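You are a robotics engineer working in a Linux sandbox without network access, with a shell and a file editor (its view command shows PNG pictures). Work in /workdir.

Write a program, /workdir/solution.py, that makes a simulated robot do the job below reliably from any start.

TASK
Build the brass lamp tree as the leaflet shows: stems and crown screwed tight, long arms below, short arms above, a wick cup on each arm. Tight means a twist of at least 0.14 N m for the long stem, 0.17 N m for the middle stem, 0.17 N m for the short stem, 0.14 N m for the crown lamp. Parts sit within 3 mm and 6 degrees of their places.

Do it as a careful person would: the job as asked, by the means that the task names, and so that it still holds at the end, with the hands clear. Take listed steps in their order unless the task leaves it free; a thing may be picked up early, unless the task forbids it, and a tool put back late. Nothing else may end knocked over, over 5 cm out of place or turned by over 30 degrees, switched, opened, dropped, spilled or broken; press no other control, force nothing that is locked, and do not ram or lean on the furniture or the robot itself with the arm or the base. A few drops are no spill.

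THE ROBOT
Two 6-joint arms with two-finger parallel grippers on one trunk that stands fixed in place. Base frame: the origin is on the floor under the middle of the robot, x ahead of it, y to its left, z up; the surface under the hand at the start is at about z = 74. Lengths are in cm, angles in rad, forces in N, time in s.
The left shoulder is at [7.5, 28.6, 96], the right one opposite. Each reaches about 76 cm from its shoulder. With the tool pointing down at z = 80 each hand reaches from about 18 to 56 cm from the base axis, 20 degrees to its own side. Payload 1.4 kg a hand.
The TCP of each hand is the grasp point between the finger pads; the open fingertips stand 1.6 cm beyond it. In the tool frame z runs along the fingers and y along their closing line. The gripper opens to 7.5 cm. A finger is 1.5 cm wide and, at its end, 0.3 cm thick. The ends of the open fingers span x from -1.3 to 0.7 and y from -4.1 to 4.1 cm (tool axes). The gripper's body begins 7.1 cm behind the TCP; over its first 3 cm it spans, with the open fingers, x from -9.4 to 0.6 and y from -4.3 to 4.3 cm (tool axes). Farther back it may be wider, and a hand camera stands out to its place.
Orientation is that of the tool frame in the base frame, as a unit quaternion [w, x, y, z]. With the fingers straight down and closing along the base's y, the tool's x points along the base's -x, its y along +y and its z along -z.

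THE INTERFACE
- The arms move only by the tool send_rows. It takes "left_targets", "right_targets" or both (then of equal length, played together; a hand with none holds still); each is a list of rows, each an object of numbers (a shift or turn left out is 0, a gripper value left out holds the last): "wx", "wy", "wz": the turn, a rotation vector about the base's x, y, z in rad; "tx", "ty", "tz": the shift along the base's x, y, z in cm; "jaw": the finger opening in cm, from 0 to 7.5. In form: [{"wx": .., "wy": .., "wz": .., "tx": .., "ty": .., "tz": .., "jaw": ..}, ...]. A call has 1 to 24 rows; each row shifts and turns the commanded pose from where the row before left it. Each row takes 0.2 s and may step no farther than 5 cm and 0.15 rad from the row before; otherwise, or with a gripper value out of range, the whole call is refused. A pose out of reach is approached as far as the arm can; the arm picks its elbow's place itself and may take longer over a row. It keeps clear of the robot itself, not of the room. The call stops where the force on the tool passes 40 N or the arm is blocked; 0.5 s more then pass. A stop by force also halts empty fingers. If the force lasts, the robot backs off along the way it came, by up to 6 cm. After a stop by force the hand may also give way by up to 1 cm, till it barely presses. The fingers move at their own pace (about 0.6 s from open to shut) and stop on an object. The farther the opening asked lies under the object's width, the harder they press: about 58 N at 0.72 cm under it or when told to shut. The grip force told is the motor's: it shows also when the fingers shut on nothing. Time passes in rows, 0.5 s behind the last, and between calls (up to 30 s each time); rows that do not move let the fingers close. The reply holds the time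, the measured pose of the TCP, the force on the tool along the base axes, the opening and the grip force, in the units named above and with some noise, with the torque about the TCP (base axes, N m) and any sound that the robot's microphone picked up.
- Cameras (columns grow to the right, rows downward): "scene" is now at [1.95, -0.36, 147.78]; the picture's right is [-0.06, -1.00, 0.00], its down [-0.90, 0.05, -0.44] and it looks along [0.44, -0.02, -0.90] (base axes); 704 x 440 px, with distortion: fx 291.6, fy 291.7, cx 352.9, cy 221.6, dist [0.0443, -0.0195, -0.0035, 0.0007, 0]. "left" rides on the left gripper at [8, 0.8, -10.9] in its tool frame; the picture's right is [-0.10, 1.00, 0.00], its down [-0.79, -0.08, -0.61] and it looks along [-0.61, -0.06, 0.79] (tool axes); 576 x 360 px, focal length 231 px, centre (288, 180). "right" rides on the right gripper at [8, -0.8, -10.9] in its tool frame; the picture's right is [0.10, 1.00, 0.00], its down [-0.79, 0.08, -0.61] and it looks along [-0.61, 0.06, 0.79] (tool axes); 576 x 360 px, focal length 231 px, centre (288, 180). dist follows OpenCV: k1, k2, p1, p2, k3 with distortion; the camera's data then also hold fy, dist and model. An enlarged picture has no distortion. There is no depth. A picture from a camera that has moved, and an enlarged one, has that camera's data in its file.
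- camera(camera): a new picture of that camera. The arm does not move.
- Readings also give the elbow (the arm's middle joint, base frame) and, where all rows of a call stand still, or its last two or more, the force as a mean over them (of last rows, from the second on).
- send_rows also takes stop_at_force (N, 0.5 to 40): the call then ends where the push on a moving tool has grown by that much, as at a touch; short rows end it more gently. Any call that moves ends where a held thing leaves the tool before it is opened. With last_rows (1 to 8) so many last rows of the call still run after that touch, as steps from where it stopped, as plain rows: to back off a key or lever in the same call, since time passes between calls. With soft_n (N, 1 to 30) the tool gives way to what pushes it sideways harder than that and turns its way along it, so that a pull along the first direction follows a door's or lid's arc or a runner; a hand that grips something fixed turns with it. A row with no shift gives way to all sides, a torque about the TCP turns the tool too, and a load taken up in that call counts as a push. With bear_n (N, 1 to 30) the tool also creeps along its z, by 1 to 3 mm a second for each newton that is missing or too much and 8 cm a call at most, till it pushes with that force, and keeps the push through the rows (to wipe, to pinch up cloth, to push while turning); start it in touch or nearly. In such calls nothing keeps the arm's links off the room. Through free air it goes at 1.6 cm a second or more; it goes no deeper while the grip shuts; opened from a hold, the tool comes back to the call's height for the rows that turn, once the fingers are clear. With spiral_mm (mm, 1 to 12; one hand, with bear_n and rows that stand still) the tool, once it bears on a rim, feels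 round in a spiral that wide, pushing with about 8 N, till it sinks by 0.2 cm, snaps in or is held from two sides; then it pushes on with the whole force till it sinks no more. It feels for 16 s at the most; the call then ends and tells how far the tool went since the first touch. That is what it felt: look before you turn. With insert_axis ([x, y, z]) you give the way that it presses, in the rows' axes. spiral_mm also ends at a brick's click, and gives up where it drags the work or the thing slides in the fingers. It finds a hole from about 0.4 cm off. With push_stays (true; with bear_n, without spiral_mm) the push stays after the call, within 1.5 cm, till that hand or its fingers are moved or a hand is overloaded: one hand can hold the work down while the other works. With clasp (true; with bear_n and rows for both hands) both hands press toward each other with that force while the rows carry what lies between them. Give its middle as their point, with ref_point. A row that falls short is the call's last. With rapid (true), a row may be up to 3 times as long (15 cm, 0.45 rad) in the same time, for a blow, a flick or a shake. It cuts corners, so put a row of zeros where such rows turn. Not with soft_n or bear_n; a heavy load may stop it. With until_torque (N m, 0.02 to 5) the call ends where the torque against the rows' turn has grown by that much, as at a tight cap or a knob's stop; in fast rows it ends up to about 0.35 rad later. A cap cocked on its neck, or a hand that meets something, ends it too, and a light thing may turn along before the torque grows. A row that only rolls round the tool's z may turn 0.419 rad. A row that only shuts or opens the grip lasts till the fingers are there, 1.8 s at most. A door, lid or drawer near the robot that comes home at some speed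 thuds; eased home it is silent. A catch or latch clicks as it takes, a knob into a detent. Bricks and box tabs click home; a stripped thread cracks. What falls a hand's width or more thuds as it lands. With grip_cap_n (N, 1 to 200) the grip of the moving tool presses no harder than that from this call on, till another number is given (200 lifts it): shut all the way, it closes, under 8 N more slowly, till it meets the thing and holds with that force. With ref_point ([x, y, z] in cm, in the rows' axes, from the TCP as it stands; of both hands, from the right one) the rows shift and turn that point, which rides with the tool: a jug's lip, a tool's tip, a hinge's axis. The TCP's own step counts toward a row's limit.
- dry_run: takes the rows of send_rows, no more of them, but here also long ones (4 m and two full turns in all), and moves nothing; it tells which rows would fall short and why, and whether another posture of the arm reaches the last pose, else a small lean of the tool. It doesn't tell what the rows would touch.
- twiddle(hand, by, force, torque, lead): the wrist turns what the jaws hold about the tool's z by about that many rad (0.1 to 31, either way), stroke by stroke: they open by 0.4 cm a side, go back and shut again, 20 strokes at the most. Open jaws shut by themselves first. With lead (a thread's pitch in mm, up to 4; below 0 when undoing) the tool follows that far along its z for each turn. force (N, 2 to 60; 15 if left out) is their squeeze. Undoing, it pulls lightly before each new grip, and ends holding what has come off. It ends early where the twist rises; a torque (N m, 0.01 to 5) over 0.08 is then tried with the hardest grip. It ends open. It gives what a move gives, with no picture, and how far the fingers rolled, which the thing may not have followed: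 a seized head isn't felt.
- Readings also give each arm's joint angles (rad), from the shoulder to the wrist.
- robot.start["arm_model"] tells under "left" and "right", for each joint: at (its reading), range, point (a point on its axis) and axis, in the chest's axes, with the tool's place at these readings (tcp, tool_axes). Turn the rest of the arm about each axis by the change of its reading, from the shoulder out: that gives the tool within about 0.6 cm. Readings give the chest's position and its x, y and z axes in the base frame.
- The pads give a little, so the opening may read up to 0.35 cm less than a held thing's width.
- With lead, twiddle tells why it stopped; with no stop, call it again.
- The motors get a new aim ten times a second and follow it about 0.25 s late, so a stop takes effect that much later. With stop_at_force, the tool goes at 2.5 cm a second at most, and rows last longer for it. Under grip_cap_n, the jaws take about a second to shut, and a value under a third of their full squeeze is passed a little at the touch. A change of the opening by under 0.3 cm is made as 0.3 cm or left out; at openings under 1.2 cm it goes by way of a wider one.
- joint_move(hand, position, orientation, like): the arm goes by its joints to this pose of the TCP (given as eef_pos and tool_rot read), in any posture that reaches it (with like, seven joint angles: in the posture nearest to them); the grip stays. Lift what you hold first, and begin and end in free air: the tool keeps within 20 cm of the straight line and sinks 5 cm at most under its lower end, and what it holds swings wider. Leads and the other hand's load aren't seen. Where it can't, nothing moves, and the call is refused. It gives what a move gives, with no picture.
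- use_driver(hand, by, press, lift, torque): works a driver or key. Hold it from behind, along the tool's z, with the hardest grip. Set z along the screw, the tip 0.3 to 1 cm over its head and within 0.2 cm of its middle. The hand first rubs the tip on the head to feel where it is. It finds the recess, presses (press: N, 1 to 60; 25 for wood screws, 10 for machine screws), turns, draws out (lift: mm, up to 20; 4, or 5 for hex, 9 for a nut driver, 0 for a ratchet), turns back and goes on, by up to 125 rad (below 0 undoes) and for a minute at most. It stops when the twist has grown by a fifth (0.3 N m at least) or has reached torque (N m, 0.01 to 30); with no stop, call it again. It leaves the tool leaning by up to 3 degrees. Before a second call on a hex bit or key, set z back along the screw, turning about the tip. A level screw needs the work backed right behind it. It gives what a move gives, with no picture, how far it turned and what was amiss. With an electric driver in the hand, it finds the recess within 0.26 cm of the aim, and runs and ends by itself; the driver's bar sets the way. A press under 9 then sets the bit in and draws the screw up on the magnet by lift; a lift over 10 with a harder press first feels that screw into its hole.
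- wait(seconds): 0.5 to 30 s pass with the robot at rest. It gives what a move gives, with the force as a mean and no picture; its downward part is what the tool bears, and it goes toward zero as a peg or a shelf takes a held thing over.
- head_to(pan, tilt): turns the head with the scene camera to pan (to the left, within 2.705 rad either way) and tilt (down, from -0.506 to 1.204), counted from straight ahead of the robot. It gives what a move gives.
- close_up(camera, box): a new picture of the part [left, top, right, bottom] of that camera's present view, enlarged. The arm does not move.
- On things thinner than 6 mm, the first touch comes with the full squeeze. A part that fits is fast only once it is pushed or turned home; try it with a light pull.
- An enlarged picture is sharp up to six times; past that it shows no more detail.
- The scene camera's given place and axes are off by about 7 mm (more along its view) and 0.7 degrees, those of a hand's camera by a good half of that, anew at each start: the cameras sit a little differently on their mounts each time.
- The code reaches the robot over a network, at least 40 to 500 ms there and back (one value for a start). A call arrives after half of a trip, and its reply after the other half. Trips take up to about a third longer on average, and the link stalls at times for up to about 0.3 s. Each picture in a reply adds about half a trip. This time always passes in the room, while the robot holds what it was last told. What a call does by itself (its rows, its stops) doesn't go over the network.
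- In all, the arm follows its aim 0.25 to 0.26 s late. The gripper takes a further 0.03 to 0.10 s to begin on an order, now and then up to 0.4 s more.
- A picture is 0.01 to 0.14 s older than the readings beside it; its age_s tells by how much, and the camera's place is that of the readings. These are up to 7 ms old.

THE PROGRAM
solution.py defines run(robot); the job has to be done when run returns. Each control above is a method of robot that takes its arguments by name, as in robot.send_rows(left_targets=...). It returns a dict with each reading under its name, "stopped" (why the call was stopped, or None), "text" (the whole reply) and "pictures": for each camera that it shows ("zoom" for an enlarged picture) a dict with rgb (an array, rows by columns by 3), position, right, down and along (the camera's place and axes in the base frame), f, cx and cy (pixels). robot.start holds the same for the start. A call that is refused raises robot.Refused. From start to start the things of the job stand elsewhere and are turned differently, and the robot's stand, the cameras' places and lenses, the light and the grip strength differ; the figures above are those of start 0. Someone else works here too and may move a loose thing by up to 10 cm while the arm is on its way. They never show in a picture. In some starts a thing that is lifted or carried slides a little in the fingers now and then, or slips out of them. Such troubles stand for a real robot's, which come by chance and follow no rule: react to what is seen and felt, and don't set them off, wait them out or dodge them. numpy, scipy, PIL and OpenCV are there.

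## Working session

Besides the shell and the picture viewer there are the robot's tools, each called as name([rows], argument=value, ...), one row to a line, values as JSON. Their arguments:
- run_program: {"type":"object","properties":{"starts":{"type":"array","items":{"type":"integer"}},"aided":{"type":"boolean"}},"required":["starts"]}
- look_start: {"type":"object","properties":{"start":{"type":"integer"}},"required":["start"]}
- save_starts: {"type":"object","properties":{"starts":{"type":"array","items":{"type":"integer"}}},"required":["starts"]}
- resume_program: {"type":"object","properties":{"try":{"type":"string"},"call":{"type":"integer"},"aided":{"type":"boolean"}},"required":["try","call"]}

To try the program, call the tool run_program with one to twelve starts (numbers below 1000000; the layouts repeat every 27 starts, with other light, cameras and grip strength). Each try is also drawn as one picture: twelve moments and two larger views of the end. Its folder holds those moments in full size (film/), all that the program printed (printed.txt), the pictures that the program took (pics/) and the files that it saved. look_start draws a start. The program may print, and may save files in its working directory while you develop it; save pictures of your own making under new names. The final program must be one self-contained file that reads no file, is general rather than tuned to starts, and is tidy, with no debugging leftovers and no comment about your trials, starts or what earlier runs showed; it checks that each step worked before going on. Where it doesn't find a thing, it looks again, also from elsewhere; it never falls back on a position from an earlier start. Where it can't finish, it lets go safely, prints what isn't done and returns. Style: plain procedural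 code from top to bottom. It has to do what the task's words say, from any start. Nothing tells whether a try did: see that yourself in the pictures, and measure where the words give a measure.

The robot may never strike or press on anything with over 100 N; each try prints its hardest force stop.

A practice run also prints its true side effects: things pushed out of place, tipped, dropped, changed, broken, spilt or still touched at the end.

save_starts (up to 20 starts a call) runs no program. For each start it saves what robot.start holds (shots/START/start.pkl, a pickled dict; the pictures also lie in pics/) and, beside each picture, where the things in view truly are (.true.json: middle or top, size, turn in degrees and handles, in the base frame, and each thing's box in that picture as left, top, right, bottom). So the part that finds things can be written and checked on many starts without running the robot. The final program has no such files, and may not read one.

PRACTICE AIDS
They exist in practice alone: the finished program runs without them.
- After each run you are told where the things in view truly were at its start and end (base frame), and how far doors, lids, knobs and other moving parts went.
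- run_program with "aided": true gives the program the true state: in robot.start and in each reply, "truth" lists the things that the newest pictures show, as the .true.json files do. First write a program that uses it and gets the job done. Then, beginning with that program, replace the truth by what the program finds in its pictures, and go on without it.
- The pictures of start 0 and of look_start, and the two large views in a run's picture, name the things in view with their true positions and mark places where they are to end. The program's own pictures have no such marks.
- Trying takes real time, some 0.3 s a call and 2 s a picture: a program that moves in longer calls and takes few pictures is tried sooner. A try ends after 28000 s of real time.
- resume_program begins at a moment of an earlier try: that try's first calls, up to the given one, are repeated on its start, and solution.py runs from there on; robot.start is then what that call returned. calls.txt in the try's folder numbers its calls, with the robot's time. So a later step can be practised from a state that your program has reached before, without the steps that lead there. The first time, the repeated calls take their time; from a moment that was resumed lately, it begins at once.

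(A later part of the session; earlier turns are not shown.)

run_program(starts=[54,55,56,57,58,59,60,61,62,63,64,65])

```text
start 54: the program ran to its end; ended at 2878 s after 1845 calls; force stops 0; side effects: none; picture: runs/030_start54/film.png
truly, at the start (base frame, cm): lamp foot middle [54.7, 0.5, 76.4], turned -87.0 degrees; four-slot hub middle [66.3, 27.1, 74.9], turned -12.0 degrees; long lamp arm middle [65.4, 5.7, 75.4], turned 54.0 degrees; wick cup middle [51.0, -10.9, 75.4], turned -21.0 degrees; long lamp arm middle [34.3, 1.9, 75.4], turned 154.0 degrees; wick cup middle [46.4, -44.8, 75.4], turned 95.0 degrees; long lamp arm middle [49.8, -21.6, 75.7], turned -178.0 degrees; wick cup middle [28.6, -5.0, 75.4], turned 0.0 degrees; long lamp arm middle [55.9, -16.0, 75.0], turned 85.0 degrees; wick cup middle [35.8, -36.2, 75.4], turned -179.0 degrees; three-slot hub middle [57.4, 11.0, 74.9], turned -90.0 degrees; short lamp arm middle [31.3, -25.8, 75.2], turned 101.0 degrees; wick cup middle [41.8, -36.8, 75.4], turned 92.0 degrees; short lamp arm middle [66.9, -10.9, 75.2], turned -57.0 degrees; wick cup middle [42.2, -30.5, 75.4], turned 32.0 degrees; short lamp arm middle [53.9, -44.4, 75.0], turned -144.0 degrees
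truly, at the end (base frame, cm): lamp foot middle [35.9, -17.1, 76.4], turned -107.0 degrees; four-slot hub middle [35.9, -17.1, 85.1], turned 109.0 degrees; long lamp arm middle [33.4, -22.1, 85.9], turned -116.0 degrees; wick cup middle [44.1, -21.1, 88.0], turned 81.0 degrees; long lamp arm middle [38.3, -12.1, 85.9], turned 64.0 degrees; wick cup middle [38.0, -11.1, 95.3], turned -13.0 degrees; long lamp arm middle [40.9, -19.5, 85.9], turned -26.0 degrees; wick cup middle [27.6, -13.0, 88.0], turned -56.0 degrees; long lamp arm middle [30.9, -14.6, 85.9], turned 154.0 degrees; wick cup middle [39.9, -8.8, 88.0], turned 145.0 degrees; three-slot hub middle [35.9, -17.0, 92.3], turned -139.0 degrees; short lamp arm middle [37.3, -13.1, 93.2], turned 71.0 degrees; wick cup middle [40.1, -21.8, 95.3], turned 56.0 degrees; short lamp arm middle [38.6, -20.2, 93.2], turned -49.0 degrees; wick cup middle [31.8, -25.3, 88.0], turned 25.0 degrees; short lamp arm middle [31.8, -17.8, 93.2], turned -169.0 degrees
Trouble: the long arm slipped
Trouble: the long arm did not stay as it was set down
Trouble: the long arm does not sit in its place
Trouble: the long arm slipped
Trouble: the long arm did not stay as it was set down
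Trouble: the fingers missed the short arm
The lamp tree is built.

start 55: the program ran to its end; ended at 2426 s after 1742 calls; force stops 0; side effects: none; picture: runs/030_start55/film.png
truly, at the start (base frame, cm): lamp foot middle [52.5, -8.9, 76.4], turned -161.0 degrees; four-slot hub middle [49.8, 31.4, 74.9], turned -27.0 degrees; long lamp arm middle [68.2, -13.6, 75.4], turned -177.0 degrees; wick cup middle [67.2, 2.0, 75.4], turned -7.0 degrees; long lamp arm middle [68.4, -45.8, 75.4], turned -131.0 degrees; wick cup middle [39.3, -21.3, 75.4], turned -102.0 degrees; long lamp arm middle [50.5, -50.9, 75.4], turned -179.0 degrees; wick cup middle [29.2, -40.3, 75.4], turned 156.0 degrees; long lamp arm middle [40.6, -32.0, 75.4], turned 179.0 degrees; wick cup middle [47.9, -43.3, 75.4], turned 74.0 degrees; three-slot hub middle [39.0, 39.1, 74.9], turned -72.0 degrees; short lamp arm middle [67.3, -24.4, 75.2], turned 86.0 degrees; wick cup middle [39.2, -39.4, 75.4], turned -127.0 degrees; short lamp arm middle [33.5, -24.7, 75.2], turned 178.0 degrees; wick cup middle [40.1, -49.9, 75.4], turned 0.0 degrees; short lamp arm middle [68.2, -36.9, 75.2], turned -109.0 degrees
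truly, at the end (base frame, cm): lamp foot middle [34.0, -13.7, 76.4], turned 150.0 degrees; four-slot hub middle [34.0, -13.7, 85.1], turned 24.0 degrees; long lamp arm middle [39.2, -15.7, 85.9], turned -21.0 degrees; wick cup middle [40.3, -15.1, 95.3], turned 35.0 degrees; long lamp arm middle [36.0, -8.5, 85.9], turned 69.0 degrees; wick cup middle [50.5, -29.8, 75.4], turned -14.0 degrees; long lamp arm middle [28.8, -11.7, 85.9], turned 159.0 degrees; wick cup middle [25.4, -10.5, 88.0], turned 15.0 degrees; long lamp arm middle [32.0, -18.9, 85.9], turned -111.0 degrees; wick cup middle [30.7, -22.3, 88.0], turned -29.0 degrees; three-slot hub middle [34.0, -13.7, 92.3], turned 137.0 degrees; short lamp arm middle [31.2, -16.8, 93.2], turned -133.0 degrees; wick cup middle [37.3, -5.1, 88.0], turned -149.0 degrees; wick cup middle [29.7, -18.3, 95.3], turned 31.0 degrees; short lamp arm middle [32.8, -9.8, 93.2], turned 107.0 degrees; wick cup middle [42.6, -17.0, 88.0], turned -158.0 degrees
Trouble: the right arm was stopped: stopped in row 18 (right hand): the held thing left the tool; the commanded pose is now the measured one
Trouble: the four-slot hub is not where it was
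Trouble: the right arm was stopped: stopped in row 8 (right hand): the held thing left the tool; the commanded pose is now the measured one
Trouble: no grasp reaches the cup
Trouble: no grasp reaches the cup
Trouble: no grasp reaches the cup
Trouble: no grasp reaches the cup
Trouble: no grasp reaches the cup
Trouble: no grasp reaches the cup
Trouble: no grasp reaches the cup
Trouble: no grasp reaches the cup
Trouble: no grasp reaches the cup
Not done: cup

start 56: the program ran to its end; ended at 3105 s after 1622 calls; force stops 0; side effects: none; picture: runs/030_start56/film.png
truly, at the start (base frame, cm): lamp foot middle [42.1, 27.8, 76.4], turned -146.0 degrees; four-slot hub middle [54.7, 9.8, 74.9], turned 90.0 degrees; long lamp arm middle [67.1, -31.5, 75.4], turned 39.0 degrees; wick cup middle [67.1, -1.7, 75.4], turned -30.0 degrees; long lamp arm middle [48.1, -44.1, 75.4], turned -144.0 degrees; wick cup middle [67.0, -22.2, 75.4], turned 129.0 degrees; long lamp arm middle [41.3, -10.1, 75.4], turned 135.0 degrees; wick cup middle [50.3, 1.5, 75.4], turned 140.0 degrees; long lamp arm middle [69.0, -9.0, 75.4], turned -139.0 degrees; wick cup middle [40.0, -34.3, 75.4], turned 2.0 degrees; three-slot hub middle [67.7, 13.6, 74.9], turned -97.0 degrees; short lamp arm middle [41.0, -24.2, 75.2], turned 6.0 degrees; wick cup middle [41.1, 1.0, 75.4], turned 42.0 degrees; short lamp arm middle [62.1, -48.9, 75.2], turned 51.0 degrees; wick cup middle [38.6, 7.9, 75.4], turned -171.0 degrees; short lamp arm middle [47.4, -35.9, 75.2], turned -169.0 degrees
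truly, at the end (base frame, cm): lamp foot middle [33.4, -11.8, 76.4], turned -49.0 degrees; four-slot hub middle [33.4, -11.8, 85.1], turned 114.0 degrees; long lamp arm middle [38.6, -13.8, 85.9], turned -21.0 degrees; wick cup middle [39.5, -13.5, 95.3], turned 49.0 degrees; long lamp arm middle [31.4, -17.0, 85.9], turned -111.0 degrees; wick cup middle [31.9, -5.5, 95.3], turned 85.0 degrees; long lamp arm middle [28.2, -9.8, 85.9], turned 159.0 degrees; wick cup middle [42.0, -15.1, 88.0], turned 142.0 degrees; long lamp arm middle [35.4, -6.6, 85.9], turned 69.0 degrees; wick cup middle [28.9, -16.1, 95.3], turned 156.0 degrees; three-slot hub middle [33.4, -11.7, 92.3], turned 134.0 degrees; wick cup middle [36.7, -3.2, 88.0], turned -20.0 degrees; short lamp arm middle [32.4, -7.7, 93.2], turned 104.0 degrees; wick cup middle [30.1, -20.4, 88.0], turned -7.0 degrees; short lamp arm middle [30.4, -14.6, 93.2], turned -136.0 degrees; wick cup middle [24.8, -8.4, 88.0], turned -59.0 degrees
Trouble: the right arm was stopped: stopped in row 8 (right hand): the held thing left the tool; the commanded pose is now the measured one
Trouble: the left arm does not follow
Trouble: the fingers missed the short arm
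The lamp tree is built.

start 57: the program ran to its end; ended at 2854 s after 1639 calls; force stops 0; side effects: none; picture: runs/030_start57/film.png
truly, at the start (base frame, cm): lamp foot middle [40.3, 9.7, 76.4], turned -60.0 degrees; four-slot hub middle [30.3, 42.4, 74.9], turned 132.0 degrees; long lamp arm middle [58.7, -34.3, 75.4], turned -106.0 degrees; wick cup middle [29.3, -4.2, 75.4], turned 20.0 degrees; long lamp arm middle [39.6, -39.3, 75.4], turned -170.0 degrees; wick cup middle [55.1, 2.9, 75.4], turned 122.0 degrees; long lamp arm middle [56.6, -12.1, 75.4], turned -77.0 degrees; wick cup middle [51.8, -42.6, 75.4], turned -133.0 degrees; long lamp arm middle [26.3, 4.0, 75.4], turned 135.0 degrees; wick cup middle [29.1, -27.9, 75.4], turned 133.0 degrees; three-slot hub middle [38.0, 32.0, 74.9], turned -146.0 degrees; short lamp arm middle [42.9, -18.5, 75.3], turned -121.0 degrees; wick cup middle [27.1, -18.7, 75.4], turned -116.0 degrees; short lamp arm middle [39.8, -8.7, 75.0], turned 150.0 degrees; wick cup middle [33.5, -21.2, 75.4], turned -1.0 degrees; short lamp arm middle [23.1, -34.6, 75.2], turned -106.0 degrees
truly, at the end (base frame, cm): lamp foot middle [30.9, -50.9, 76.4], turned 176.0 degrees; four-slot hub middle [30.8, -50.9, 85.1], turned -132.0 degrees; long lamp arm middle [30.6, -45.3, 85.9], turned 93.0 degrees; wick cup middle [40.0, -50.5, 88.0], turned -43.0 degrees; long lamp arm middle [25.3, -51.1, 85.9], turned -177.0 degrees; wick cup middle [26.5, -46.2, 95.3], turned 100.0 degrees; long lamp arm middle [36.4, -50.6, 85.9], turned 3.0 degrees; wick cup middle [29.0, -56.9, 95.3], turned -93.0 degrees; long lamp arm middle [31.1, -56.4, 85.9], turned -87.0 degrees; wick cup middle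 [30.4, -41.7, 88.0], turned -134.0 degrees; three-slot hub middle [30.8, -50.8, 92.3], turned 43.0 degrees; short lamp arm middle [28.0, -47.8, 93.2], turned 133.0 degrees; wick cup middle [21.6, -51.3, 88.0], turned 64.0 degrees; short lamp arm middle [34.9, -49.8, 93.2], turned 13.0 degrees; wick cup middle [37.0, -49.3, 95.3], turned -28.0 degrees; short lamp arm middle [29.6, -54.8, 93.2], turned -107.0 degrees
Trouble: the long arm slipped
Trouble: the cup does not sit in its place
Trouble: the right arm was stopped: stopped in row 7 (right hand): the held thing left the tool; the commanded pose is now the measured one
The lamp tree is built.

start 58: the program crashed; ended at 3242 s after 1891 calls; force stops 0; side effects: none; picture: runs/030_start58/film.png
truly, at the start (base frame, cm): lamp foot middle [43.4, -5.0, 76.4], turned -179.0 degrees; four-slot hub middle [44.4, 22.2, 74.9], turned 80.0 degrees; long lamp arm middle [53.7, -21.6, 75.9], turned -20.0 degrees; wick cup middle [42.4, -15.6, 75.4], turned 66.0 degrees; long lamp arm middle [67.0, -27.4, 75.4], turned -110.0 degrees; wick cup middle [31.9, -32.7, 75.4], turned -21.0 degrees; long lamp arm middle [55.6, -41.3, 76.2], turned -118.0 degrees; wick cup middle [46.3, -29.1, 75.4], turned 100.0 degrees; long lamp arm middle [67.8, -43.4, 75.4], turned 112.0 degrees; wick cup middle [32.3, -51.7, 75.4], turned -94.0 degrees; three-slot hub middle [32.0, 2.1, 74.9], turned -164.0 degrees; short lamp arm middle [43.6, -52.1, 75.2], turned 89.0 degrees; wick cup middle [61.7, -0.8, 75.4], turned -129.0 degrees; short lamp arm middle [51.8, -54.6, 75.2], turned 102.0 degrees; wick cup middle [33.2, -5.1, 75.4], turned 159.0 degrees; short lamp arm middle [56.2, -51.7, 75.2], turned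 100.0 degrees
truly, at the end (base frame, cm): lamp foot middle [34.9, -37.3, 76.4], turned 146.0 degrees; four-slot hub middle [34.9, -37.3, 85.1], turned 52.0 degrees; long lamp arm middle [40.4, -36.7, 85.9], turned 7.0 degrees; wick cup middle [42.4, -15.6, 75.4], turned 66.0 degrees; long lamp arm middle [34.2, -31.8, 85.9], turned 97.0 degrees; wick cup middle [34.2, -12.8, 75.4], turned -49.0 degrees; long lamp arm middle [35.5, -42.8, 86.0], turned -83.0 degrees; wick cup middle [46.3, -29.1, 75.4], turned 100.0 degrees; long lamp arm middle [29.3, -38.0, 85.9], turned -173.0 degrees; wick cup middle [32.3, -51.7, 75.4], turned -94.0 degrees; three-slot hub middle [34.8, -37.3, 92.3], turned -43.0 degrees; short lamp arm middle [37.7, -34.2, 93.2], turned 47.0 degrees; wick cup middle [61.7, -0.8, 75.4], turned -129.0 degrees; short lamp arm middle [30.8, -36.3, 93.2], turned 167.0 degrees; wick cup middle [33.2, -5.1, 75.4], turned 159.0 degrees; short lamp arm middle [36.0, -41.3, 93.2], turned -73.0 degrees
Trouble: the long arm slipped
Trouble: the long arm slipped
Trouble: the long arm did not stay as it was set down
Trouble: the short arm slipped
Trouble: the short arm does not go in
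Trouble: the long arm is not where it was
Trouble: the right arm does not follow
Trouble: the long arm is not where it was
Traceback (most recent call last):
  File "solution.py", line 2382, in run
    try: trial(Spy(robot))
         ~~~~~^^^^^^^^^^^^
  File "solution.py", line 2307, in run
    job(world)
    ~~~^^^^^^^
  File "solution.py", line 2295, in build_tree
    add_part(world)
    ~~~~~~~~^^^^^^^
  File "solution.py", line 2278, in add_part
    screw_down(world, part)
    ~~~~~~~~~~^^^^^^^^^^^^^
  File "solution.py", line 2006, in screw_down
    follow(hand, list(q[:end:6][::-1]), 2.3, free=False, before=[wide])
    ~~~~~~^^^^^^^^^^^^^^^^^^^^^^^^^^^^^^^^^^^^^^^^^^^^^^^^^^^^^^^^^^^^^
  File "solution.py", line 2388, in follow
    q0=hand['q'];r=_follow(hand,path,pace,free,**k)
                   ~~~~~~~^^^^^^^^^^^^^^^^^^^^^^^^^
  File "solution.py", line 1141, in follow
    stopped = send(hand, [*before, *aims, *after] + aims[-1:] * (1 + (abs(here - last).max() > 0.05)), rapid=pace > 1, **options)
  File "solution.py", line 1096, in send
    take_readings(hand, hand["robot"].send_rows(**{hand["side"] + "_targets": rows}, **options))
                        ~~~~~~~~~~~~~~~~~~~~~~~^^^^^^^^^^^^^^^^^^^^^^^^^^^^^^^^^^^^^^^^^^^^^^^^
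  File "solution.py", line 2341, in call
    out=getattr(s.r,n)(**k);STATE['n']+=1;STATE['clock']=out.get('clock',STATE['clock'])
  File "solution.py", line 2319, in ring
    def ring(*a): raise TimeUp()
                  ^^^^^^^^^^^^^^
<run_path>.TimeUp

start 59: the program ran to its end; ended at 2118 s after 1379 calls; force stops 0; side effects: none; picture: runs/030_start59/film.png
truly, at the start (base frame, cm): lamp foot middle [47.7, -0.8, 76.4], turned -84.0 degrees; four-slot hub middle [35.6, 12.7, 74.9], turned -29.0 degrees; long lamp arm middle [41.9, -23.7, 75.4], turned -157.0 degrees; wick cup middle [29.8, -24.7, 75.4], turned 164.0 degrees; long lamp arm middle [50.0, -23.7, 76.2], turned 116.0 degrees; wick cup middle [34.6, -10.1, 75.4], turned -26.0 degrees; long lamp arm middle [45.9, -14.8, 75.4], turned 90.0 degrees; wick cup middle [53.7, -50.0, 75.4], turned 50.0 degrees; long lamp arm middle [56.6, -44.5, 74.5], turned -20.0 degrees; wick cup middle [36.8, -33.7, 75.4], turned -99.0 degrees; three-slot hub middle [67.9, 36.6, 74.9], turned -148.0 degrees; short lamp arm middle [62.7, -13.4, 75.2], turned 111.0 degrees; wick cup middle [28.5, -36.5, 75.4], turned -23.0 degrees; short lamp arm middle [35.5, -47.2, 75.2], turned 21.0 degrees; wick cup middle [62.1, -24.7, 75.4], turned -150.0 degrees; short lamp arm middle [44.8, -40.6, 75.2], turned 91.0 degrees
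truly, at the end (base frame, cm): lamp foot middle [31.6, -9.0, 76.4], turned 71.0 degrees; four-slot hub middle [31.6, -9.0, 85.1], turned -53.0 degrees; long lamp arm middle [30.9, -14.5, 85.9], turned -98.0 degrees; wick cup middle [32.8, 0.1, 88.0], turned 0.0 degrees; long lamp arm middle [37.1, -9.7, 85.9], turned -8.0 degrees; wick cup middle [31.8, -15.3, 95.3], turned -54.0 degrees; long lamp arm middle [32.3, -3.5, 85.9], turned 82.0 degrees; wick cup middle [36.9, -5.5, 95.3], turned 122.0 degrees; long lamp arm middle [26.1, -8.2, 85.9], turned 172.0 degrees; wick cup middle [22.5, -7.7, 88.0], turned 147.0 degrees; three-slot hub middle [31.6, -8.9, 92.3], turned 62.0 degrees; short lamp arm middle [27.9, -7.0, 93.2], turned 152.0 degrees; wick cup middle [26.0, -5.9, 95.3], turned -128.0 degrees; short lamp arm middle [31.7, -13.1, 93.2], turned -88.0 degrees; wick cup middle [30.4, -18.1, 88.0], turned -69.0 degrees; short lamp arm middle [35.1, -6.7, 93.2], turned 32.0 degrees
Trouble: the three-slot hub is not where it was
Trouble: the right arm was stopped: stopped in row 8 (right hand): the held thing left the tool; the commanded pose is now the measured one
The lamp tree is built.

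start 60: the program ran to its end; ended at 2184 s after 1413 calls; force stops 0; side effects: none; picture: runs/030_start60/film.png
truly, at the start (base frame, cm): lamp foot middle [52.6, 1.8, 76.4], turned 140.0 degrees; four-slot hub middle [42.8, 24.7, 74.9], turned 126.0 degrees; long lamp arm middle [62.1, -41.5, 75.4], turned 76.0 degrees; wick cup middle [40.3, -11.5, 75.4], turned 54.0 degrees; long lamp arm middle [47.4, -16.5, 75.4], turned -105.0 degrees; wick cup middle [41.3, -26.5, 75.4], turned 43.0 degrees; long lamp arm middle [31.2, -8.6, 75.4], turned 127.0 degrees; wick cup middle [29.3, -19.6, 75.4], turned -122.0 degrees; long lamp arm middle [60.4, -51.2, 75.4], turned -144.0 degrees; wick cup middle [44.7, -53.2, 75.4], turned 169.0 degrees; three-slot hub middle [70.1, 19.2, 74.9], turned -31.0 degrees; short lamp arm middle [60.9, -16.6, 75.2], turned 69.0 degrees; wick cup middle [37.8, -46.3, 75.4], turned 32.0 degrees; short lamp arm middle [53.3, -37.1, 75.3], turned -89.0 degrees; wick cup middle [65.5, -26.5, 75.4], turned 43.0 degrees; short lamp arm middle [25.1, -38.4, 75.2], turned 3.0 degrees
truly, at the end (base frame, cm): lamp foot middle [38.9, -32.1, 76.4], turned -62.0 degrees; four-slot hub middle [38.9, -32.1, 85.1], turned 85.0 degrees; long lamp arm middle [35.4, -27.9, 85.9], turned 130.0 degrees; wick cup middle [33.0, -25.1, 88.0], turned -116.0 degrees; long lamp arm middle [43.2, -28.5, 85.9], turned 40.0 degrees; wick cup middle [36.9, -26.0, 95.3], turned 65.0 degrees; wick cup middle [46.0, -26.2, 88.0], turned -72.0 degrees; long lamp arm middle [34.6, -35.7, 85.9], turned -140.0 degrees; wick cup middle [34.6, -36.8, 95.3], turned 137.0 degrees; three-slot hub middle [38.9, -32.1, 92.3], turned 18.0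 degrees; short lamp arm middle [36.1, -35.2, 93.2], turned -132.0 degrees; wick cup middle [44.8, -39.2, 88.0], turned 36.0 degrees; short lamp arm middle [37.6, -28.1, 93.2], turned 108.0 degrees; wick cup middle [45.1, -33.3, 95.3], turned 29.0 degrees; short lamp arm middle [43.0, -32.9, 93.2], turned -12.0 degrees; wick cup middle [31.8, -38.0, 88.0], turned -92.0 degrees
Trouble: the right arm was stopped: stopped in row 6 (right hand): the held thing left the tool; the commanded pose is now the measured one
The lamp tree is built.

start 61: the program ran to its end; ended at 297 s after 337 calls; force stops 0; side effects: none; picture: runs/030_start61/film.png
truly, at the start (base frame, cm): lamp foot middle [57.5, -5.0, 76.4], turned -90.0 degrees; four-slot hub middle [42.8, 11.2, 74.9], turned 171.0 degrees; long lamp arm middle [46.2, -6.9, 75.4], turned -88.0 degrees; wick cup middle [44.6, -30.6, 75.4], turned -112.0 degrees; wick cup middle [37.6, -8.7, 75.4], turned -29.0 degrees; long lamp arm middle [70.2, -9.9, 75.4], turned 142.0 degrees; wick cup middle [49.3, -23.3, 75.4], turned -102.0 degrees; long lamp arm middle [58.1, -35.5, 75.9], turned -61.0 degrees; wick cup middle [52.0, -55.8, 75.4], turned 134.0 degrees; three-slot hub middle [55.5, 23.1, 74.9], turned 23.0 degrees; short lamp arm middle [69.6, -31.1, 75.2], turned 83.0 degrees; wick cup middle [35.2, -24.5, 75.4], turned 66.0 degrees; short lamp arm middle [35.2, -39.8, 75.2], turned 99.0 degrees; wick cup middle [37.1, -2.1, 75.4], turned -89.0 degrees; short lamp arm middle [56.2, -46.6, 74.5], turned -14.0 degrees; wick cup middle [40.7, -40.2, 75.4], turned -30.0 degrees
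truly, at the end (base frame, cm): lamp foot middle [57.5, -5.0, 76.4], turned -90.0 degrees; four-slot hub middle [42.8, 11.2, 74.9], turned 171.0 degrees; long lamp arm middle [46.2, -6.9, 75.4], turned -88.0 degrees; wick cup middle [48.3, -40.8, 75.4], turned 26.0 degrees; long lamp arm middle [71.5, -45.5, 75.4], turned 145.0 degrees; wick cup middle [37.6, -8.7, 75.4], turned -29.0 degrees; long lamp arm middle [70.2, -9.9, 75.4], turned 142.0 degrees; wick cup middle [37.5, 19.8, 75.4], turned -51.0 degrees; long lamp arm middle [58.1, -35.5, 75.9], turned -61.0 degrees; wick cup middle [52.0, -55.8, 75.4], turned 134.0 degrees; three-slot hub middle [55.5, 23.1, 74.9], turned 23.0 degrees; short lamp arm middle [42.3, 26.1, 75.2], turned -132.0 degrees; wick cup middle [40.7, -48.0, 75.4], turned 162.0 degrees; short lamp arm middle [35.2, -39.8, 75.2], turned 99.0 degrees; wick cup middle [37.1, -2.1, 75.4], turned -89.0 degrees; short lamp arm middle [56.2, -46.6, 74.5], turned -14.0 degrees
Trouble: no grasp reaches the long arm
Trouble: no grasp reaches the long arm
Trouble: no grasp reaches the long arm
Trouble: no grasp reaches the long arm
Trouble: no grasp reaches the long arm
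Trouble: no grasp reaches the long arm
Trouble: no grasp reaches the long arm
Trouble: no grasp reaches the long arm
Trouble: no grasp reaches the long arm
Trouble: no grasp reaches the long arm
Trouble: no grasp reaches the long arm
Trouble: no grasp reaches the long arm
Not done: foot, long stem, four-slot hub, middle stem, three-slot hub, short stem, long arm, long arm, long arm, long arm, short arm, short arm, short arm, crown, cup, cup, cup, cup, cup, cup, cup

start 62: the program crashed; ended at 3147 s after 1688 calls; force stops 0; side effects: none; picture: runs/030_start62/film.png
truly, at the start (base frame, cm): lamp foot middle [53.2, -5.2, 76.4], turned 2.0 degrees; four-slot hub middle [33.7, -9.1, 74.9], turned -34.0 degrees; long lamp arm middle [68.4, -25.7, 75.4], turned -82.0 degrees; wick cup middle [43.1, -16.2, 75.4], turned 129.0 degrees; long lamp arm middle [65.6, -47.1, 75.4], turned 42.0 degrees; wick cup middle [64.0, -11.9, 75.4], turned -32.0 degrees; long lamp arm middle [31.8, -17.6, 75.4], turned -129.0 degrees; wick cup middle [32.3, -41.3, 75.4], turned 8.0 degrees; long lamp arm middle [65.2, -1.9, 75.4], turned -89.0 degrees; wick cup middle [61.8, -56.3, 75.4], turned 41.0 degrees; three-slot hub middle [37.1, 13.2, 74.9], turned 52.0 degrees; short lamp arm middle [49.3, -38.1, 75.2], turned -176.0 degrees; wick cup middle [36.0, -28.1, 75.4], turned -104.0 degrees; short lamp arm middle [53.8, -20.2, 75.1], turned 29.0 degrees; wick cup middle [39.5, -47.2, 75.4], turned 2.0 degrees; short lamp arm middle [47.3, -26.2, 75.2], turned 99.0 degrees
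truly, at the end (base frame, cm): lamp foot middle [33.4, -11.0, 76.4], turned -32.0 degrees; four-slot hub middle [33.3, -11.0, 85.1], turned 115.0 degrees; long lamp arm middle [28.1, -9.2, 85.9], turned 160.0 degrees; wick cup middle [24.7, -7.9, 88.0], turned -68.0 degrees; wick cup middle [36.5, -2.4, 88.0], turned -41.0 degrees; long lamp arm middle [35.2, -5.8, 85.9], turned 70.0 degrees; wick cup middle [42.0, -14.1, 88.0], turned -74.0 degrees; long lamp arm middle [31.5, -16.2, 85.9], turned -110.0 degrees; wick cup middle [61.8, -56.3, 75.4], turned 41.0 degrees; three-slot hub middle [33.4, -11.0, 92.3], turned -17.0 degrees; short lamp arm middle [36.1, -14.1, 93.2], turned -47.0 degrees; wick cup middle [30.2, -19.7, 88.0], turned -127.0 degrees; short lamp arm middle [29.3, -11.9, 93.2], turned -167.0 degrees; wick cup middle [39.5, -47.2, 75.4], turned 2.0 degrees; short lamp arm middle [34.6, -7.1, 93.2], turned 73.0 degrees; wick cup middle [42.5, -41.1, 75.4], turned 173.0 degrees
Trouble: the long arm slipped
Trouble: the fingers missed the long arm
Trouble: the long arm slipped
Trouble: the long arm slipped
Traceback (most recent call last):
  File "solution.py", line 2382, in run
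    try: trial(Spy(robot))
         ~~~~~^^^^^^^^^^^^
  File "solution.py", line 2307, in run
    job(world)
    ~~~^^^^^^^
  File "solution.py", line 2295, in build_tree
    add_part(world)
    ~~~~~~~~^^^^^^^
  File "solution.py", line 2276, in add_part
    mount(world, fetch(world, things[:1], [part]))
                 ~~~~~^^^^^^^^^^^^^^^^^^^^^^^^^^^
  File "solution.py", line 1889, in fetch
    pick(world, plan)
    ~~~~^^^^^^^^^^^^^
  File "solution.py", line 1817, in pick
    check(look_at(world, hand, thing), name + " is not before the fingers")
          ~~~~~~~^^^^^^^^^^^^^^^^^^^^
  File "solution.py", line 2434, in g
    save(world,'k%d'%STATE['n'],f.__name__,*a);return f(world,*a)
                                                      ~^^^^^^^^^^
  File "solution.py", line 1389, in look_at
    view = view_of(world, hand["camera"], points_of(thing), 1.0)
  File "solution.py", line 1222, in view_of
    return make_view(enlarged(world, camera, (pixels.min(0) + pixels.max(0) - size) / 2, size), camera)
                     ~~~~~~~~^^^^^^^^^^^^^^^^^^^^^^^^^^^^^^^^^^^^^^^^^^^^^^^^^^^^^^^^^^^^^^^^^
  File "solution.py", line 1213, in enlarged
    return world["robot"].close_up(camera=camera["name"], box=np.r_[corner, corner + size].tolist())["pictures"]["zoom"]
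           ~~~~~~~~~~~~~~~~~~~~~~~^^^^^^^^^^^^^^^^^^^^^^^^^^^^^^^^^^^^^^^^^^^^^^^^^^^^^^^^^^^^^^^^^^
  File "solution.py", line 2341, in call
    out=getattr(s.r,n)(**k);STATE['n']+=1;STATE['clock']=out.get('clock',STATE['clock'])
  File "solution.py", line 2319, in ring
    def ring(*a): raise TimeUp()
                  ^^^^^^^^^^^^^^
<run_path>.TimeUp

start 63: the program crashed; ended at 3145 s after 1761 calls; force stops 0; side effects: none; picture: runs/030_start63/film.png
truly, at the start (base frame, cm): lamp foot middle [51.5, 2.8, 76.4], turned -106.0 degrees; four-slot hub middle [48.4, 20.0, 74.9], turned 60.0 degrees; long lamp arm middle [52.3, -8.3, 75.9], turned -21.0 degrees; wick cup middle [31.7, -2.8, 75.4], turned -135.0 degrees; long lamp arm middle [68.8, 12.8, 75.4], turned 170.0 degrees; wick cup middle [68.0, -23.9, 75.4], turned 135.0 degrees; long lamp arm middle [49.7, -28.8, 74.5], turned -83.0 degrees; wick cup middle [69.0, 4.5, 75.4], turned -74.0 degrees; long lamp arm middle [41.1, -25.8, 75.4], turned -49.0 degrees; wick cup middle [41.6, -11.2, 75.4], turned -90.0 degrees; three-slot hub middle [31.8, 5.6, 74.9], turned 172.0 degrees; short lamp arm middle [69.8, -15.2, 75.2], turned 176.0 degrees; wick cup middle [33.3, -26.1, 75.4], turned 50.0 degrees; short lamp arm middle [69.4, -30.6, 75.2], turned -166.0 degrees; wick cup middle [45.9, -38.2, 75.4], turned -95.0 degrees; short lamp arm middle [54.8, -42.0, 75.2], turned 56.0 degrees
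truly, at the end (base frame, cm): lamp foot middle [34.0, -47.0, 76.4], turned -68.0 degrees; four-slot hub middle [34.0, -47.0, 85.1], turned -44.0 degrees; long lamp arm middle [34.1, -52.6, 85.9], turned -89.0 degrees; wick cup middle [32.2, 1.1, 75.4], turned -135.0 degrees; long lamp arm middle [28.5, -47.1, 85.9], turned -179.0 degrees; wick cup middle [50.4, -51.5, 75.4], turned 158.0 degrees; long lamp arm middle [39.6, -47.0, 85.9], turned 1.0 degrees; wick cup middle [69.0, 4.5, 75.4], turned -74.0 degrees; long lamp arm middle [34.0, -41.5, 85.9], turned 91.0 degrees; wick cup middle [24.9, -47.1, 88.0], turned 176.0 degrees; three-slot hub middle [34.0, -47.0, 92.3], turned 98.0 degrees; short lamp arm middle [35.6, -43.2, 93.2], turned 68.0 degrees; wick cup middle [43.2, -47.0, 88.0], turned -131.0 degrees; short lamp arm middle [29.9, -47.6, 93.2], turned -172.0 degrees; wick cup middle [34.1, -56.2, 88.0], turned 35.0 degrees; short lamp arm middle [36.6, -50.3, 93.2], turned -52.0 degrees
Trouble: the long arm is not in its place
Trouble: the long arm did not stay as it was set down
Trouble: the short arm slipped
Trouble: the right arm was stopped: stopped in row 8 (right hand): the held thing left the tool; the commanded pose is now the measured one
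Trouble: the cup slipped
Trouble: the short arm is not where it was
Trouble: the short arm is not where it was
Traceback (most recent call last):
  File "solution.py", line 2382, in run
    try: trial(Spy(robot))
         ~~~~~^^^^^^^^^^^^
  File "solution.py", line 2307, in run
    job(world)
    ~~~^^^^^^^
  File "solution.py", line 2287, in build_tree
    look_again(world)
    ~~~~~~~~~~^^^^^^^
  File "solution.py", line 2198, in look_again
    survey(world)
    ~~~~~~^^^^^^^
  File "solution.py", line 2162, in survey
    travel(world, hand, PARKED[hand["side"]], WIDE_OPEN)
    ~~~~~~^^^^^^^^^^^^^^^^^^^^^^^^^^^^^^^^^^^^^^^^^^^^^^
  File "solution.py", line 1732, in travel
    follow(hand, path, free=False, after=[jaw] if abs(jaw - hand["jaw"]) > 0.3 else [])
    ~~~~~~^^^^^^^^^^^^^^^^^^^^^^^^^^^^^^^^^^^^^^^^^^^^^^^^^^^^^^^^^^^^^^^^^^^^^^^^^^^^^
  File "solution.py", line 2388, in follow
    q0=hand['q'];r=_follow(hand,path,pace,free,**k)
                   ~~~~~~~^^^^^^^^^^^^^^^^^^^^^^^^^
  File "solution.py", line 1141, in follow
    stopped = send(hand, [*before, *aims, *after] + aims[-1:] * (1 + (abs(here - last).max() > 0.05)), rapid=pace > 1, **options)
  File "solution.py", line 1096, in send
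    take_readings(hand, hand["robot"].send_rows(**{hand["side"] + "_targets": rows}, **options))
                        ~~~~~~~~~~~~~~~~~~~~~~~^^^^^^^^^^^^^^^^^^^^^^^^^^^^^^^^^^^^^^^^^^^^^^^^
  File "solution.py", line 2341, in call
    out=getattr(s.r,n)(**k);STATE['n']+=1;STATE['clock']=out.get('clock',STATE['clock'])
  File "solution.py", line 2319, in ring
    def ring(*a): raise TimeUp()
                  ^^^^^^^^^^^^^^
<run_path>.TimeUp

start 64: the program ran to its end; ended at 2467 s after 1668 calls; force stops 0; side effects: none; picture: runs/030_start64/film.png
truly, at the start (base frame, cm): lamp foot middle [41.1, -6.6, 76.4], turned 169.0 degrees; four-slot hub middle [38.6, -26.7, 74.9], turned 7.0 degrees; long lamp arm middle [63.4, -24.4, 75.4], turned -9.0 degrees; wick cup middle [52.9, -6.4, 75.4], turned 75.0 degrees; long lamp arm middle [46.1, -24.5, 74.9], turned -115.0 degrees; wick cup middle [65.5, -9.4, 75.4], turned 163.0 degrees; long lamp arm middle [37.2, -48.4, 75.4], turned -42.0 degrees; wick cup middle [37.4, -34.5, 75.4], turned 163.0 degrees; long lamp arm middle [46.6, -42.4, 75.7], turned -171.0 degrees; wick cup middle [57.0, -53.9, 75.4], turned -127.0 degrees; three-slot hub middle [33.6, 11.9, 74.9], turned -136.0 degrees; short lamp arm middle [61.1, -19.5, 75.2], turned 164.0 degrees; wick cup middle [29.9, -22.4, 75.4], turned 122.0 degrees; short lamp arm middle [62.1, -34.2, 75.2], turned 160.0 degrees; wick cup middle [28.4, -3.5, 75.4], turned -18.0 degrees; short lamp arm middle [61.8, -43.7, 75.2], turned 147.0 degrees
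truly, at the end (base frame, cm): lamp foot middle [32.5, -8.2, 76.4], turned 136.0 degrees; four-slot hub middle [32.4, -8.2, 85.1], turned 129.0 degrees; long lamp arm middle [38.0, -8.7, 85.9], turned -6.0 degrees; wick cup middle [23.3, -7.3, 88.0], turned 44.0 degrees; long lamp arm middle [26.9, -7.6, 85.9], turned 174.0 degrees; wick cup middle [61.5, -15.5, 75.4], turned -80.0 degrees; long lamp arm middle [33.0, -2.6, 85.9], turned 84.0 degrees; wick cup middle [41.5, -38.9, 75.4], turned -130.0 degrees; long lamp arm middle [31.9, -13.7, 85.9], turned -96.0 degrees; wick cup middle [28.7, -3.1, 95.3], turned -165.0 degrees; three-slot hub middle [32.5, -8.2, 92.3], turned 36.0 degrees; short lamp arm middle [30.0, -4.8, 93.2], turned 126.0 degrees; wick cup middle [33.4, 1.0, 88.0], turned -62.0 degrees; short lamp arm middle [30.8, -12.0, 93.2], turned -114.0 degrees; wick cup middle [41.6, -9.1, 88.0], turned -35.0 degrees; short lamp arm middle [36.6, -7.8, 93.2], turned 6.0 degrees
Trouble: the right arm was stopped: stopped in row 8 (right hand): the held thing left the tool; the commanded pose is now the measured one
Trouble: the right arm was stopped: stopped in row 8 (right hand): the held thing left the tool; the commanded pose is now the measured one
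Trouble: the right arm was stopped: stopped in row 7 (right hand): the held thing left the tool; the commanded pose is now the measured one
Trouble: the right arm was stopped: stopped in row 8 (right hand): the held thing left the tool; the commanded pose is now the measured one
Trouble: no grasp reaches the cup
Trouble: no grasp reaches the cup
Trouble: no grasp reaches the cup
Trouble: no grasp reaches the cup
Trouble: no grasp reaches the cup
Trouble: no grasp reaches the cup
Trouble: no grasp reaches the cup
Trouble: no grasp reaches the cup
Not done: cup, cup

start 65: the program ran to its end; ended at 1684 s after 1083 calls; force stops 0; side effects: wj lamp arm2 is still touched; picture: runs/030_start65/film.png
truly, at the start (base frame, cm): lamp foot middle [46.2, 5.5, 76.4], turned 95.0 degrees; four-slot hub middle [44.7, 20.8, 74.9], turned -44.0 degrees; long lamp arm middle [52.6, -4.8, 75.4], turned 177.0 degrees; wick cup middle [50.3, -47.7, 75.4], turned 110.0 degrees; long lamp arm middle [62.5, -11.6, 75.4], turned 94.0 degrees; wick cup middle [25.5, 2.6, 75.4], turned 153.0 degrees; long lamp arm middle [45.9, -17.8, 75.7], turned 116.0 degrees; wick cup middle [36.7, -31.6, 75.4], turned 51.0 degrees; long lamp arm middle [64.1, 14.5, 75.4], turned 151.0 degrees; wick cup middle [27.2, -16.3, 75.4], turned 26.0 degrees; three-slot hub middle [34.3, 7.1, 74.9], turned -45.0 degrees; short lamp arm middle [53.4, -30.1, 76.0], turned -81.0 degrees; wick cup middle [64.4, -20.8, 75.4], turned -67.0 degrees; short lamp arm middle [61.2, -29.6, 74.5], turned -144.0 degrees; wick cup middle [34.2, -14.7, 75.4], turned 76.0 degrees; short lamp arm middle [55.2, -40.5, 75.2], turned 174.0 degrees
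truly, at the end (base frame, cm): lamp foot middle [20.0, -38.9, 76.3], turned 143.0 degrees; four-slot hub middle [19.5, -38.9, 84.9], turned 34.0 degrees; long lamp arm middle [24.9, -40.0, 86.1], turned -11.0 degrees; wick cup middle [50.3, -47.7, 75.4], turned 110.0 degrees; long lamp arm middle [20.4, -33.5, 85.9], turned 81.0 degrees; wick cup middle [25.5, 2.6, 75.4], turned 153.0 degrees; long lamp arm middle [14.1, -37.9, 86.7], turned 169.0 degrees; wick cup middle [36.7, -31.6, 75.4], turned 51.0 degrees; long lamp arm middle [18.4, -44.4, 85.7], turned -101.0 degrees; wick cup middle [27.2, -16.3, 75.4], turned 26.0 degrees; three-slot hub middle [19.1, -38.9, 92.1], turned -87.0 degrees; short lamp arm middle [53.4, -30.1, 76.0], turned -81.0 degrees; wick cup middle [64.4, -20.8, 75.4], turned -67.0 degrees; short lamp arm middle [61.2, -29.6, 74.5], turned -144.0 degrees; wick cup middle [34.2, -14.7, 75.4], turned 76.0 degrees; short lamp arm middle [55.2, -40.5, 75.2], turned 174.0 degrees
Trouble: the middle stem is not screwed home
Trouble: the long arm slipped
Trouble: the right arm does not follow
Trouble: the long arm is not in its place
Trouble: the right arm was stopped: stopped in row 14 (right hand): the held thing left the tool; the commanded pose is now the measured one
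Trouble: the long arm is not where it was
Trouble: the right camera can't get a view
Trouble: the right camera can't get a view
Trouble: the right camera can't get a view
Trouble: the right camera can't get a view
Trouble: the right camera can't get a view
Trouble: the right camera can't get a view
Not done: long arm, short arm, short arm, short arm, crown, cup, cup, cup, cup, cup, cup, cup
```

View /workdir/runs/030_start59/film.png

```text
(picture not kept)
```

```bash
cd /workdir; cat tools/lg.sh tools/tr.sh; grep -h "cpu" runs/030*/log.txt | tr '\n' ' '; grep -E "PICK|SET DOWN|TROUBLE|INSERT|SEAT|FOOT|STOPPED|SITE" runs/030_start65/log.txt | cut -c1-150 | tail -50
```

```text
# bash tools/lg.sh RUN [from to] : short log
awk -v a=${2:-0} -v b=${3:-99999} '{n=substr($1,2)+0} (n>=a&&n<=b)||$1!~/^\[/' /workdir/runs/$1*/log.txt | grep -v "${HIDE:-  refit\|  home\|  watch\|CREEP\|stroke 0 8\|SAVED}" | sed 's/tcp \[[^]]*\] //; s/ M \[[^]]*\]//; s/  */ /g; s/np.float64//g; s/array//g' | cut -c1-${W:-200}
# bash tools/tr.sh RUN [before] : log before each trouble, repeated refits folded
export HIDE='CREEP\|SAVED\|refit cam\|refit foot\|  home\|FOOT\|HUB\|arms\|closer\|SURVEY\|refit left\|refit right\|stroke 0 8' W=${W:-110}
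bash /workdir/tools/lg.sh $1 ${3:-0} ${4:-99999} | awk '/refit/{if($1==p){next}; p=$1} {print}' | grep -B${2:-6} TROUBLE | sed 's/^\[\([0-9]*\) [0-9]*s\]/\1/'
[1845 2878s] cpu 174 mem 184 [1742 2426s] cpu 165 mem 194 [1622 3105s] cpu 157 mem 188 [1639 2854s] cpu 186 mem 198 [1379 2118s] cpu 186 mem 196 [1413 2184s] cpu 152 mem 187 [337 297s] cpu 32 mem 184 [1668 2467s] cpu 166 mem 187 [1083 1683s] cpu 115 mem 194 [454 792s] INSERT short stem lean 56
[475 816s] SEAT short stem [-0.1 -0.2  4.9] [-1. -3. -6.]
[480 823s] SEAT short stem [-0.1 -0.2  4.9] [ 2. -6. -6.]
[522 938s] FOOT [0.69 0.69] [ 0.4 -0.2 -0.1]
[527 938s] SEAT short stem [0.2 0.5 0.9] [-11.  -0.  -0.]
[527 938s] PICK the long arm right [ 46.7 -18.1  75.7] up 0.97 w 0.50 lean 33 cost 0.05
[543 968s] INSERT long arm lean 18
[571 996s] TROUBLE the long arm slipped
[574 1005s] SET DOWN [ 28.  -29.6  75.8] up 0.99
[575 1007s] TROUBLE the right arm does not follow
[578 1013s] SET DOWN [ 31.5 -29.1  75.8] up 0.99
[607 1048s] FOOT [0.16 0.61] [-25.7  13.3  -0. ]
[612 1061s] FOOT [ 0.73  0.73 -0.  ] [-0.4  0.3  0. ]
[633 1083s] PICK the long arm right [ 31.1 -26.4  75.5] up 1.00 w 0.50 lean 24 cost 0.12
[647 1106s] INSERT long arm lean 17
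[686 1162s] SEAT long arm [ 0.3 -0.1 -0.3] [ 8. 34.  6.]
[686 1162s] PICK the long arm right [53.3 -5.7 75.4] up 0.92 w 0.50 lean 29 cost 1.58
[702 1187s] SET DOWN [34.7  4.9 75.8] up 0.99
[713 1208s] PICK the long arm right [36.4  1.3 75.3] up 0.99 w 0.50 lean 24 cost 0.04
[727 1233s] INSERT long arm lean 15
[755 1264s] SEAT long arm [ 0.1  0.4 -0. ] [-3. 30.  3.]
[755 1264s] PICK the long arm left [64.6 14.3 75.5] up 0.99 w 0.50 lean 42 cost 1.52
[775 1298s] SET DOWN [41.5 -1.1 75.8] up 0.99
[784 1312s] PICK the long arm right [39.6  1.2 75.6] up 0.99 w 0.50 lean 10 cost 0.08
[804 1354s] INSERT long arm lean 3
[836 1390s] SEAT long arm [-0.   0.3 -0. ] [-5. 32.  5.]
[836 1390s] PICK the long arm right [ 63.3 -11.7  75.4] up 0.99 w 0.59 lean 50 cost 5.67
[851 1412s] SET DOWN [34.3 -4.4 75.8] up 0.99
[863 1435s] PICK the long arm right [37.8 -2.2 75.6] up 1.00 w 0.59 lean 37 cost 2.93
[879 1461s] INSERT long arm lean 40
[923 1520s] TROUBLE the long arm is not in its place
[926 1528s] SET DOWN [ 31.6 -28.5  75.8] up 0.99
[927 1532s] STOPPED send_rows stopped in row 14 (right hand): the held thing left the tool; the commanded pose is now the measured one
[927 1532s] TROUBLE the right arm was stopped: stopped in row 14 (right hand): the held thing left the tool; the commanded pose is now the measured on
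[947 1550s] FOOT [0.09 0.4 ] [-47.7  27.2  -0.2]
[951 1560s] FOOT [0.14 0.51 0.2 ] [-29.9   6.6   0. ]
[989 1620s] PICK the long arm right [ 24.7 -38.5  77.6] up 0.99 w 0.59 lean 30 cost 2.43
[993 1631s] TROUBLE the long arm is not where it was
[1011 1643s] FOOT [0.38 0.37] [-10.7   0.4   0. ]
[1011 1643s] TROUBLE the right camera can't get a view
[1025 1650s] FOOT [0.38 0.38] [-0.9  0.1 -0. ]
[1025 1650s] TROUBLE the right camera can't get a view
[1039 1657s] FOOT [0.37 0.37] [-0.3  0.  -0. ]
[1039 1657s] TROUBLE the right camera can't get a view
[1053 1663s] FOOT [0.37 0.37] [-0.2  0.  -0. ]
[1053 1663s] TROUBLE the right camera can't get a view
[1067 1670s] FOOT [0.35 0.35] [-0.3 -0.  -0. ]
[1067 1670s] TROUBLE the right camera can't get a view
[1081 1677s] FOOT [0.36 0.36] [-0.2 -0.  -0. ]
[1081 1677s] TROUBLE the right camera can't get a view
```

```bash
cd /workdir && export HIDE='  refit\|CREEP\|SAVED\|restate'; W=130 bash tools/lg.sh 030_start65 527 582; echo; W=130 bash tools/lg.sh 030_start65 879 927
```

```text
[527 938s] thing short stem 1 0.71 first 0.72 n 1 [0.1 0.3 0.7] [-10. 0. -0.]
[527 938s] watch 1 0.84 [0.74] [188.]
[527 938s] SEAT short stem [0.2 0.5 0.9] [-11. -0. -0.]
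[527 938s] PICK the long arm right [ 46.7 -18.1 75.7] up 0.97 w 0.50 lean 33 cost 0.05
[530 946s] thing long arm 1 0.81 first 0.83 n 1 [-0.8 2.3 -0.4] [1. 4. 5.]
[531 948s] home 1 [ -3.7 -0.5 -11.5] -> [ 0.4 0.4 -0.5] [1. 1. 3.]
[532 948s] thing long arm 1 0.84 first 0.85 n 1 [-0.4 0.1 -0.3] [ 0. -2. 1.]
[534 951s] home 2 [ -0.1 0.4 -12.8] -> [1.7 1.5 1.2] [ 4. -5. 4.]
[537 954s] home 2 [1.9 0.6 2.8] -> [ 0.1 0.2 -0.2] [-3. -5. -1.]
[538 956s] jaw 0.44
[539 958s] home 0 [-0.2 0.7 1.2] -> [-0.2 0.7 1.2] [ 5. -6. 0.]
[540 958s] thing long arm 1 0.81 first 0.83 n 1 [ 1.6 -0.2 0.2] [14. -2. 1.]
[543 968s] INSERT long arm lean 18
[548 971s] thing long arm 3 0.73 first 0.74 n 1 [ 0.6 -0.2 -0.7] [4. 5. 6.]
[548 971s] watch 3 0.79 [0.8 0.81 0.66] [ 6. 22. 36.]
[549 974s] home 1 [ 1.3 0.1 -12.2] -> [-0.6 -0.5 -0.2] [-1. 4. 3.]
[550 976s] home 1 [ 1.7 -0.4 -3.6] -> [-0.2 -0.3 -0.7] [ 1. -2. -3.]
[553 976s] thing long arm 3 0.72 first 0.73 n 1 [ 0.2 -0.1 -0.4] [ 7. 19. 7.]
[553 976s] watch 3 0.79 [0. 0.9 0.68] [ 0. 7. 41.]
[559 985s] home 6 [-0.6 -0.1 -1.5] -> [ 0. -0.4 0.9] [ 9. 6. -8.]
[562 985s] thing long arm 3 0.73 first 0.73 n 1 [ 0.2 0.1 -0.2] [-17. 1. -6.]
[562 985s] watch 3 0.78 [0. 0. 0.73] [ 0. 0. 48.]
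[566 992s] home 4 [1. 0.9 0. ] -> [ 0.1 -0. 0.3] [ 1. -5. 1.]
[566 992s] over [-0.1 -2. 4.7] [ -1. -16. -1.] jaw 0.44 F [-2.8, -0.7, 0.2]
[567 995s] down [-0.9 0.8 -5.1] [-6. 21. -0.] jaw 0.44 F [-2.0, 0.0, 1.5]
[568 996s] pushed [ -1.2 0.1 -16.4] [-8. 2. 3.] jaw 0.44 F [0.1, 2.6, 9.4]
[571 996s] thing long arm 3 0.41 first 0.41 n 52 [ 0.4 0. -0.4] [-8. 10. 1.]
[571 996s] watch 3 0.80 [0. 0. 0.83] [ 0. 0. 20.]
[571 996s] TROUBLE the long arm slipped
[574 1005s] SET DOWN [ 28. -29.6 75.8] up 0.99
[575 1007s] TROUBLE the right arm does not follow
[578 1013s] SET DOWN [ 31.5 -29.1 75.8] up 0.99
[581 1016s] thing long arm 1 0.82 first 0.86 n 1 [-2.1 0.1 -1.3] [ 7. -76. -12.]
 0.43 0.51 0.29 0.24 0.2 0.09 0.21 0.25 0.24 0.24 0.21 0.19 0.13 0.18 0.1 0.06 0.03 0.05 0.15 0.33 0.74 0.82 0.83 0.55 0.19 0.21 0
 0.32]

[879 1461s] INSERT long arm lean 40
[885 1470s] thing long arm 3 0.68 first 0.71 n 1 [-4.5 -0.3 4.9] [-75. 8. -64.]
[885 1470s] watch 3 0.82 [0.79 0.81 0.87] [196. 83. 17.]
[886 1473s] home 1 [ 6.3 -3.5 1.8] -> [ 0. -0.9 -0.5] [-12. 7. 5.]
[893 1482s] home 7 [ 3.3 -0.2 -3.9] -> [ 1.2 0.2 -0.1] [-3. -5. 6.]
[896 1482s] thing long arm 3 0.76 first 0.77 n 1 [-0.2 0.5 -0.6] [ -4. 2. -11.]
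[896 1482s] watch 3 0.81 [0.76 0.85 0. ] [196. 78. 0.]
[903 1494s] home 7 [ 2.6 -0.9 -0.5] -> [ 1.4 0.2 -0.5] [-2. -8. 8.]
[906 1494s] thing long arm 3 0.74 first 0.74 n 1 [-0.5 0.3 -0.5] [ 1. -1. -11.]
[906 1494s] watch 3 0.80 [0.74 0.84 0. ] [199. 78. 0.]
[913 1505s] home 7 [ 2.6 -1.1 -0.3] -> [ 2.9 0.8 -0.3] [ 7. -16. 2.]
[913 1505s] over [-0.4 0. 5.9] [ -0. -18. -2.] jaw 0.44 F [-3.0, 2.7, 1.3]
[914 1510s] down [ 2.5 5.4 -3. ] [-34. 51. 13.] jaw 0.44 F [-3.4, 0.6, 3.8]
[917 1510s] thing long arm 3 0.73 first 0.48 n 10 [-3.4 0.1 -3.4] [ 34. -28. -48.]
[917 1510s] watch 3 0.80 [0.77 0.69 0. ] [204. 64. 0.]
[917 1510s] seen [ 0.5 0.2 -2. ] [-14. 31. 72.] jaw 0.44 F [-3.4, 0.6, 3.8]
[918 1515s] pushed [ 0.9 7. -12.1] [-49. 8. 12.] jaw 0.45 F [-5.9, 3.1, 7.1]
[919 1517s] pushed [ 1.8 9.2 -15.3] [-56. 27. 18.] jaw 0.45 F [-2.9, 6.0, 12.2]
[920 1520s] pushed [ 2.6 15.5 -19.2] [-92. 69. 50.] jaw 0.47 F [-3.2, 5.1, 14.8]
[923 1520s] thing long arm 3 0.79 first 0.38 n 11 [ 0.9 0.8 -15.8] [197. -20. 0.]
[923 1520s] watch 3 0.71 [0.87 0.8 0. ] [196. 34. 0.]
[923 1520s] seen [-0.3 3.2 -5.7] [-142. -66. 137.] jaw 0.47 F [-3.2, 5.1, 14.8]
[923 1520s] TROUBLE the long arm is not in its place
[926 1528s] SET DOWN [ 31.6 -28.5 75.8] up 0.99
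[927 1532s] STOPPED send_rows stopped in row 14 (right hand): the held thing left the tool; the commanded pose is now the measured
[927 1532s] TROUBLE the right arm was stopped: stopped in row 14 (right hand): the held thing left the tool; the commanded pose is
 0.43 0.51 0.29 0.24 0.2 0.09 0.21 0.25 0.24 0.24 0.21 0.19 0.13 0.18 0.1 0.06 0.03 0.05 0.15 0.33 0.74 0.82 0.83 0.55 0.19 0.21 0
 0.32]
```

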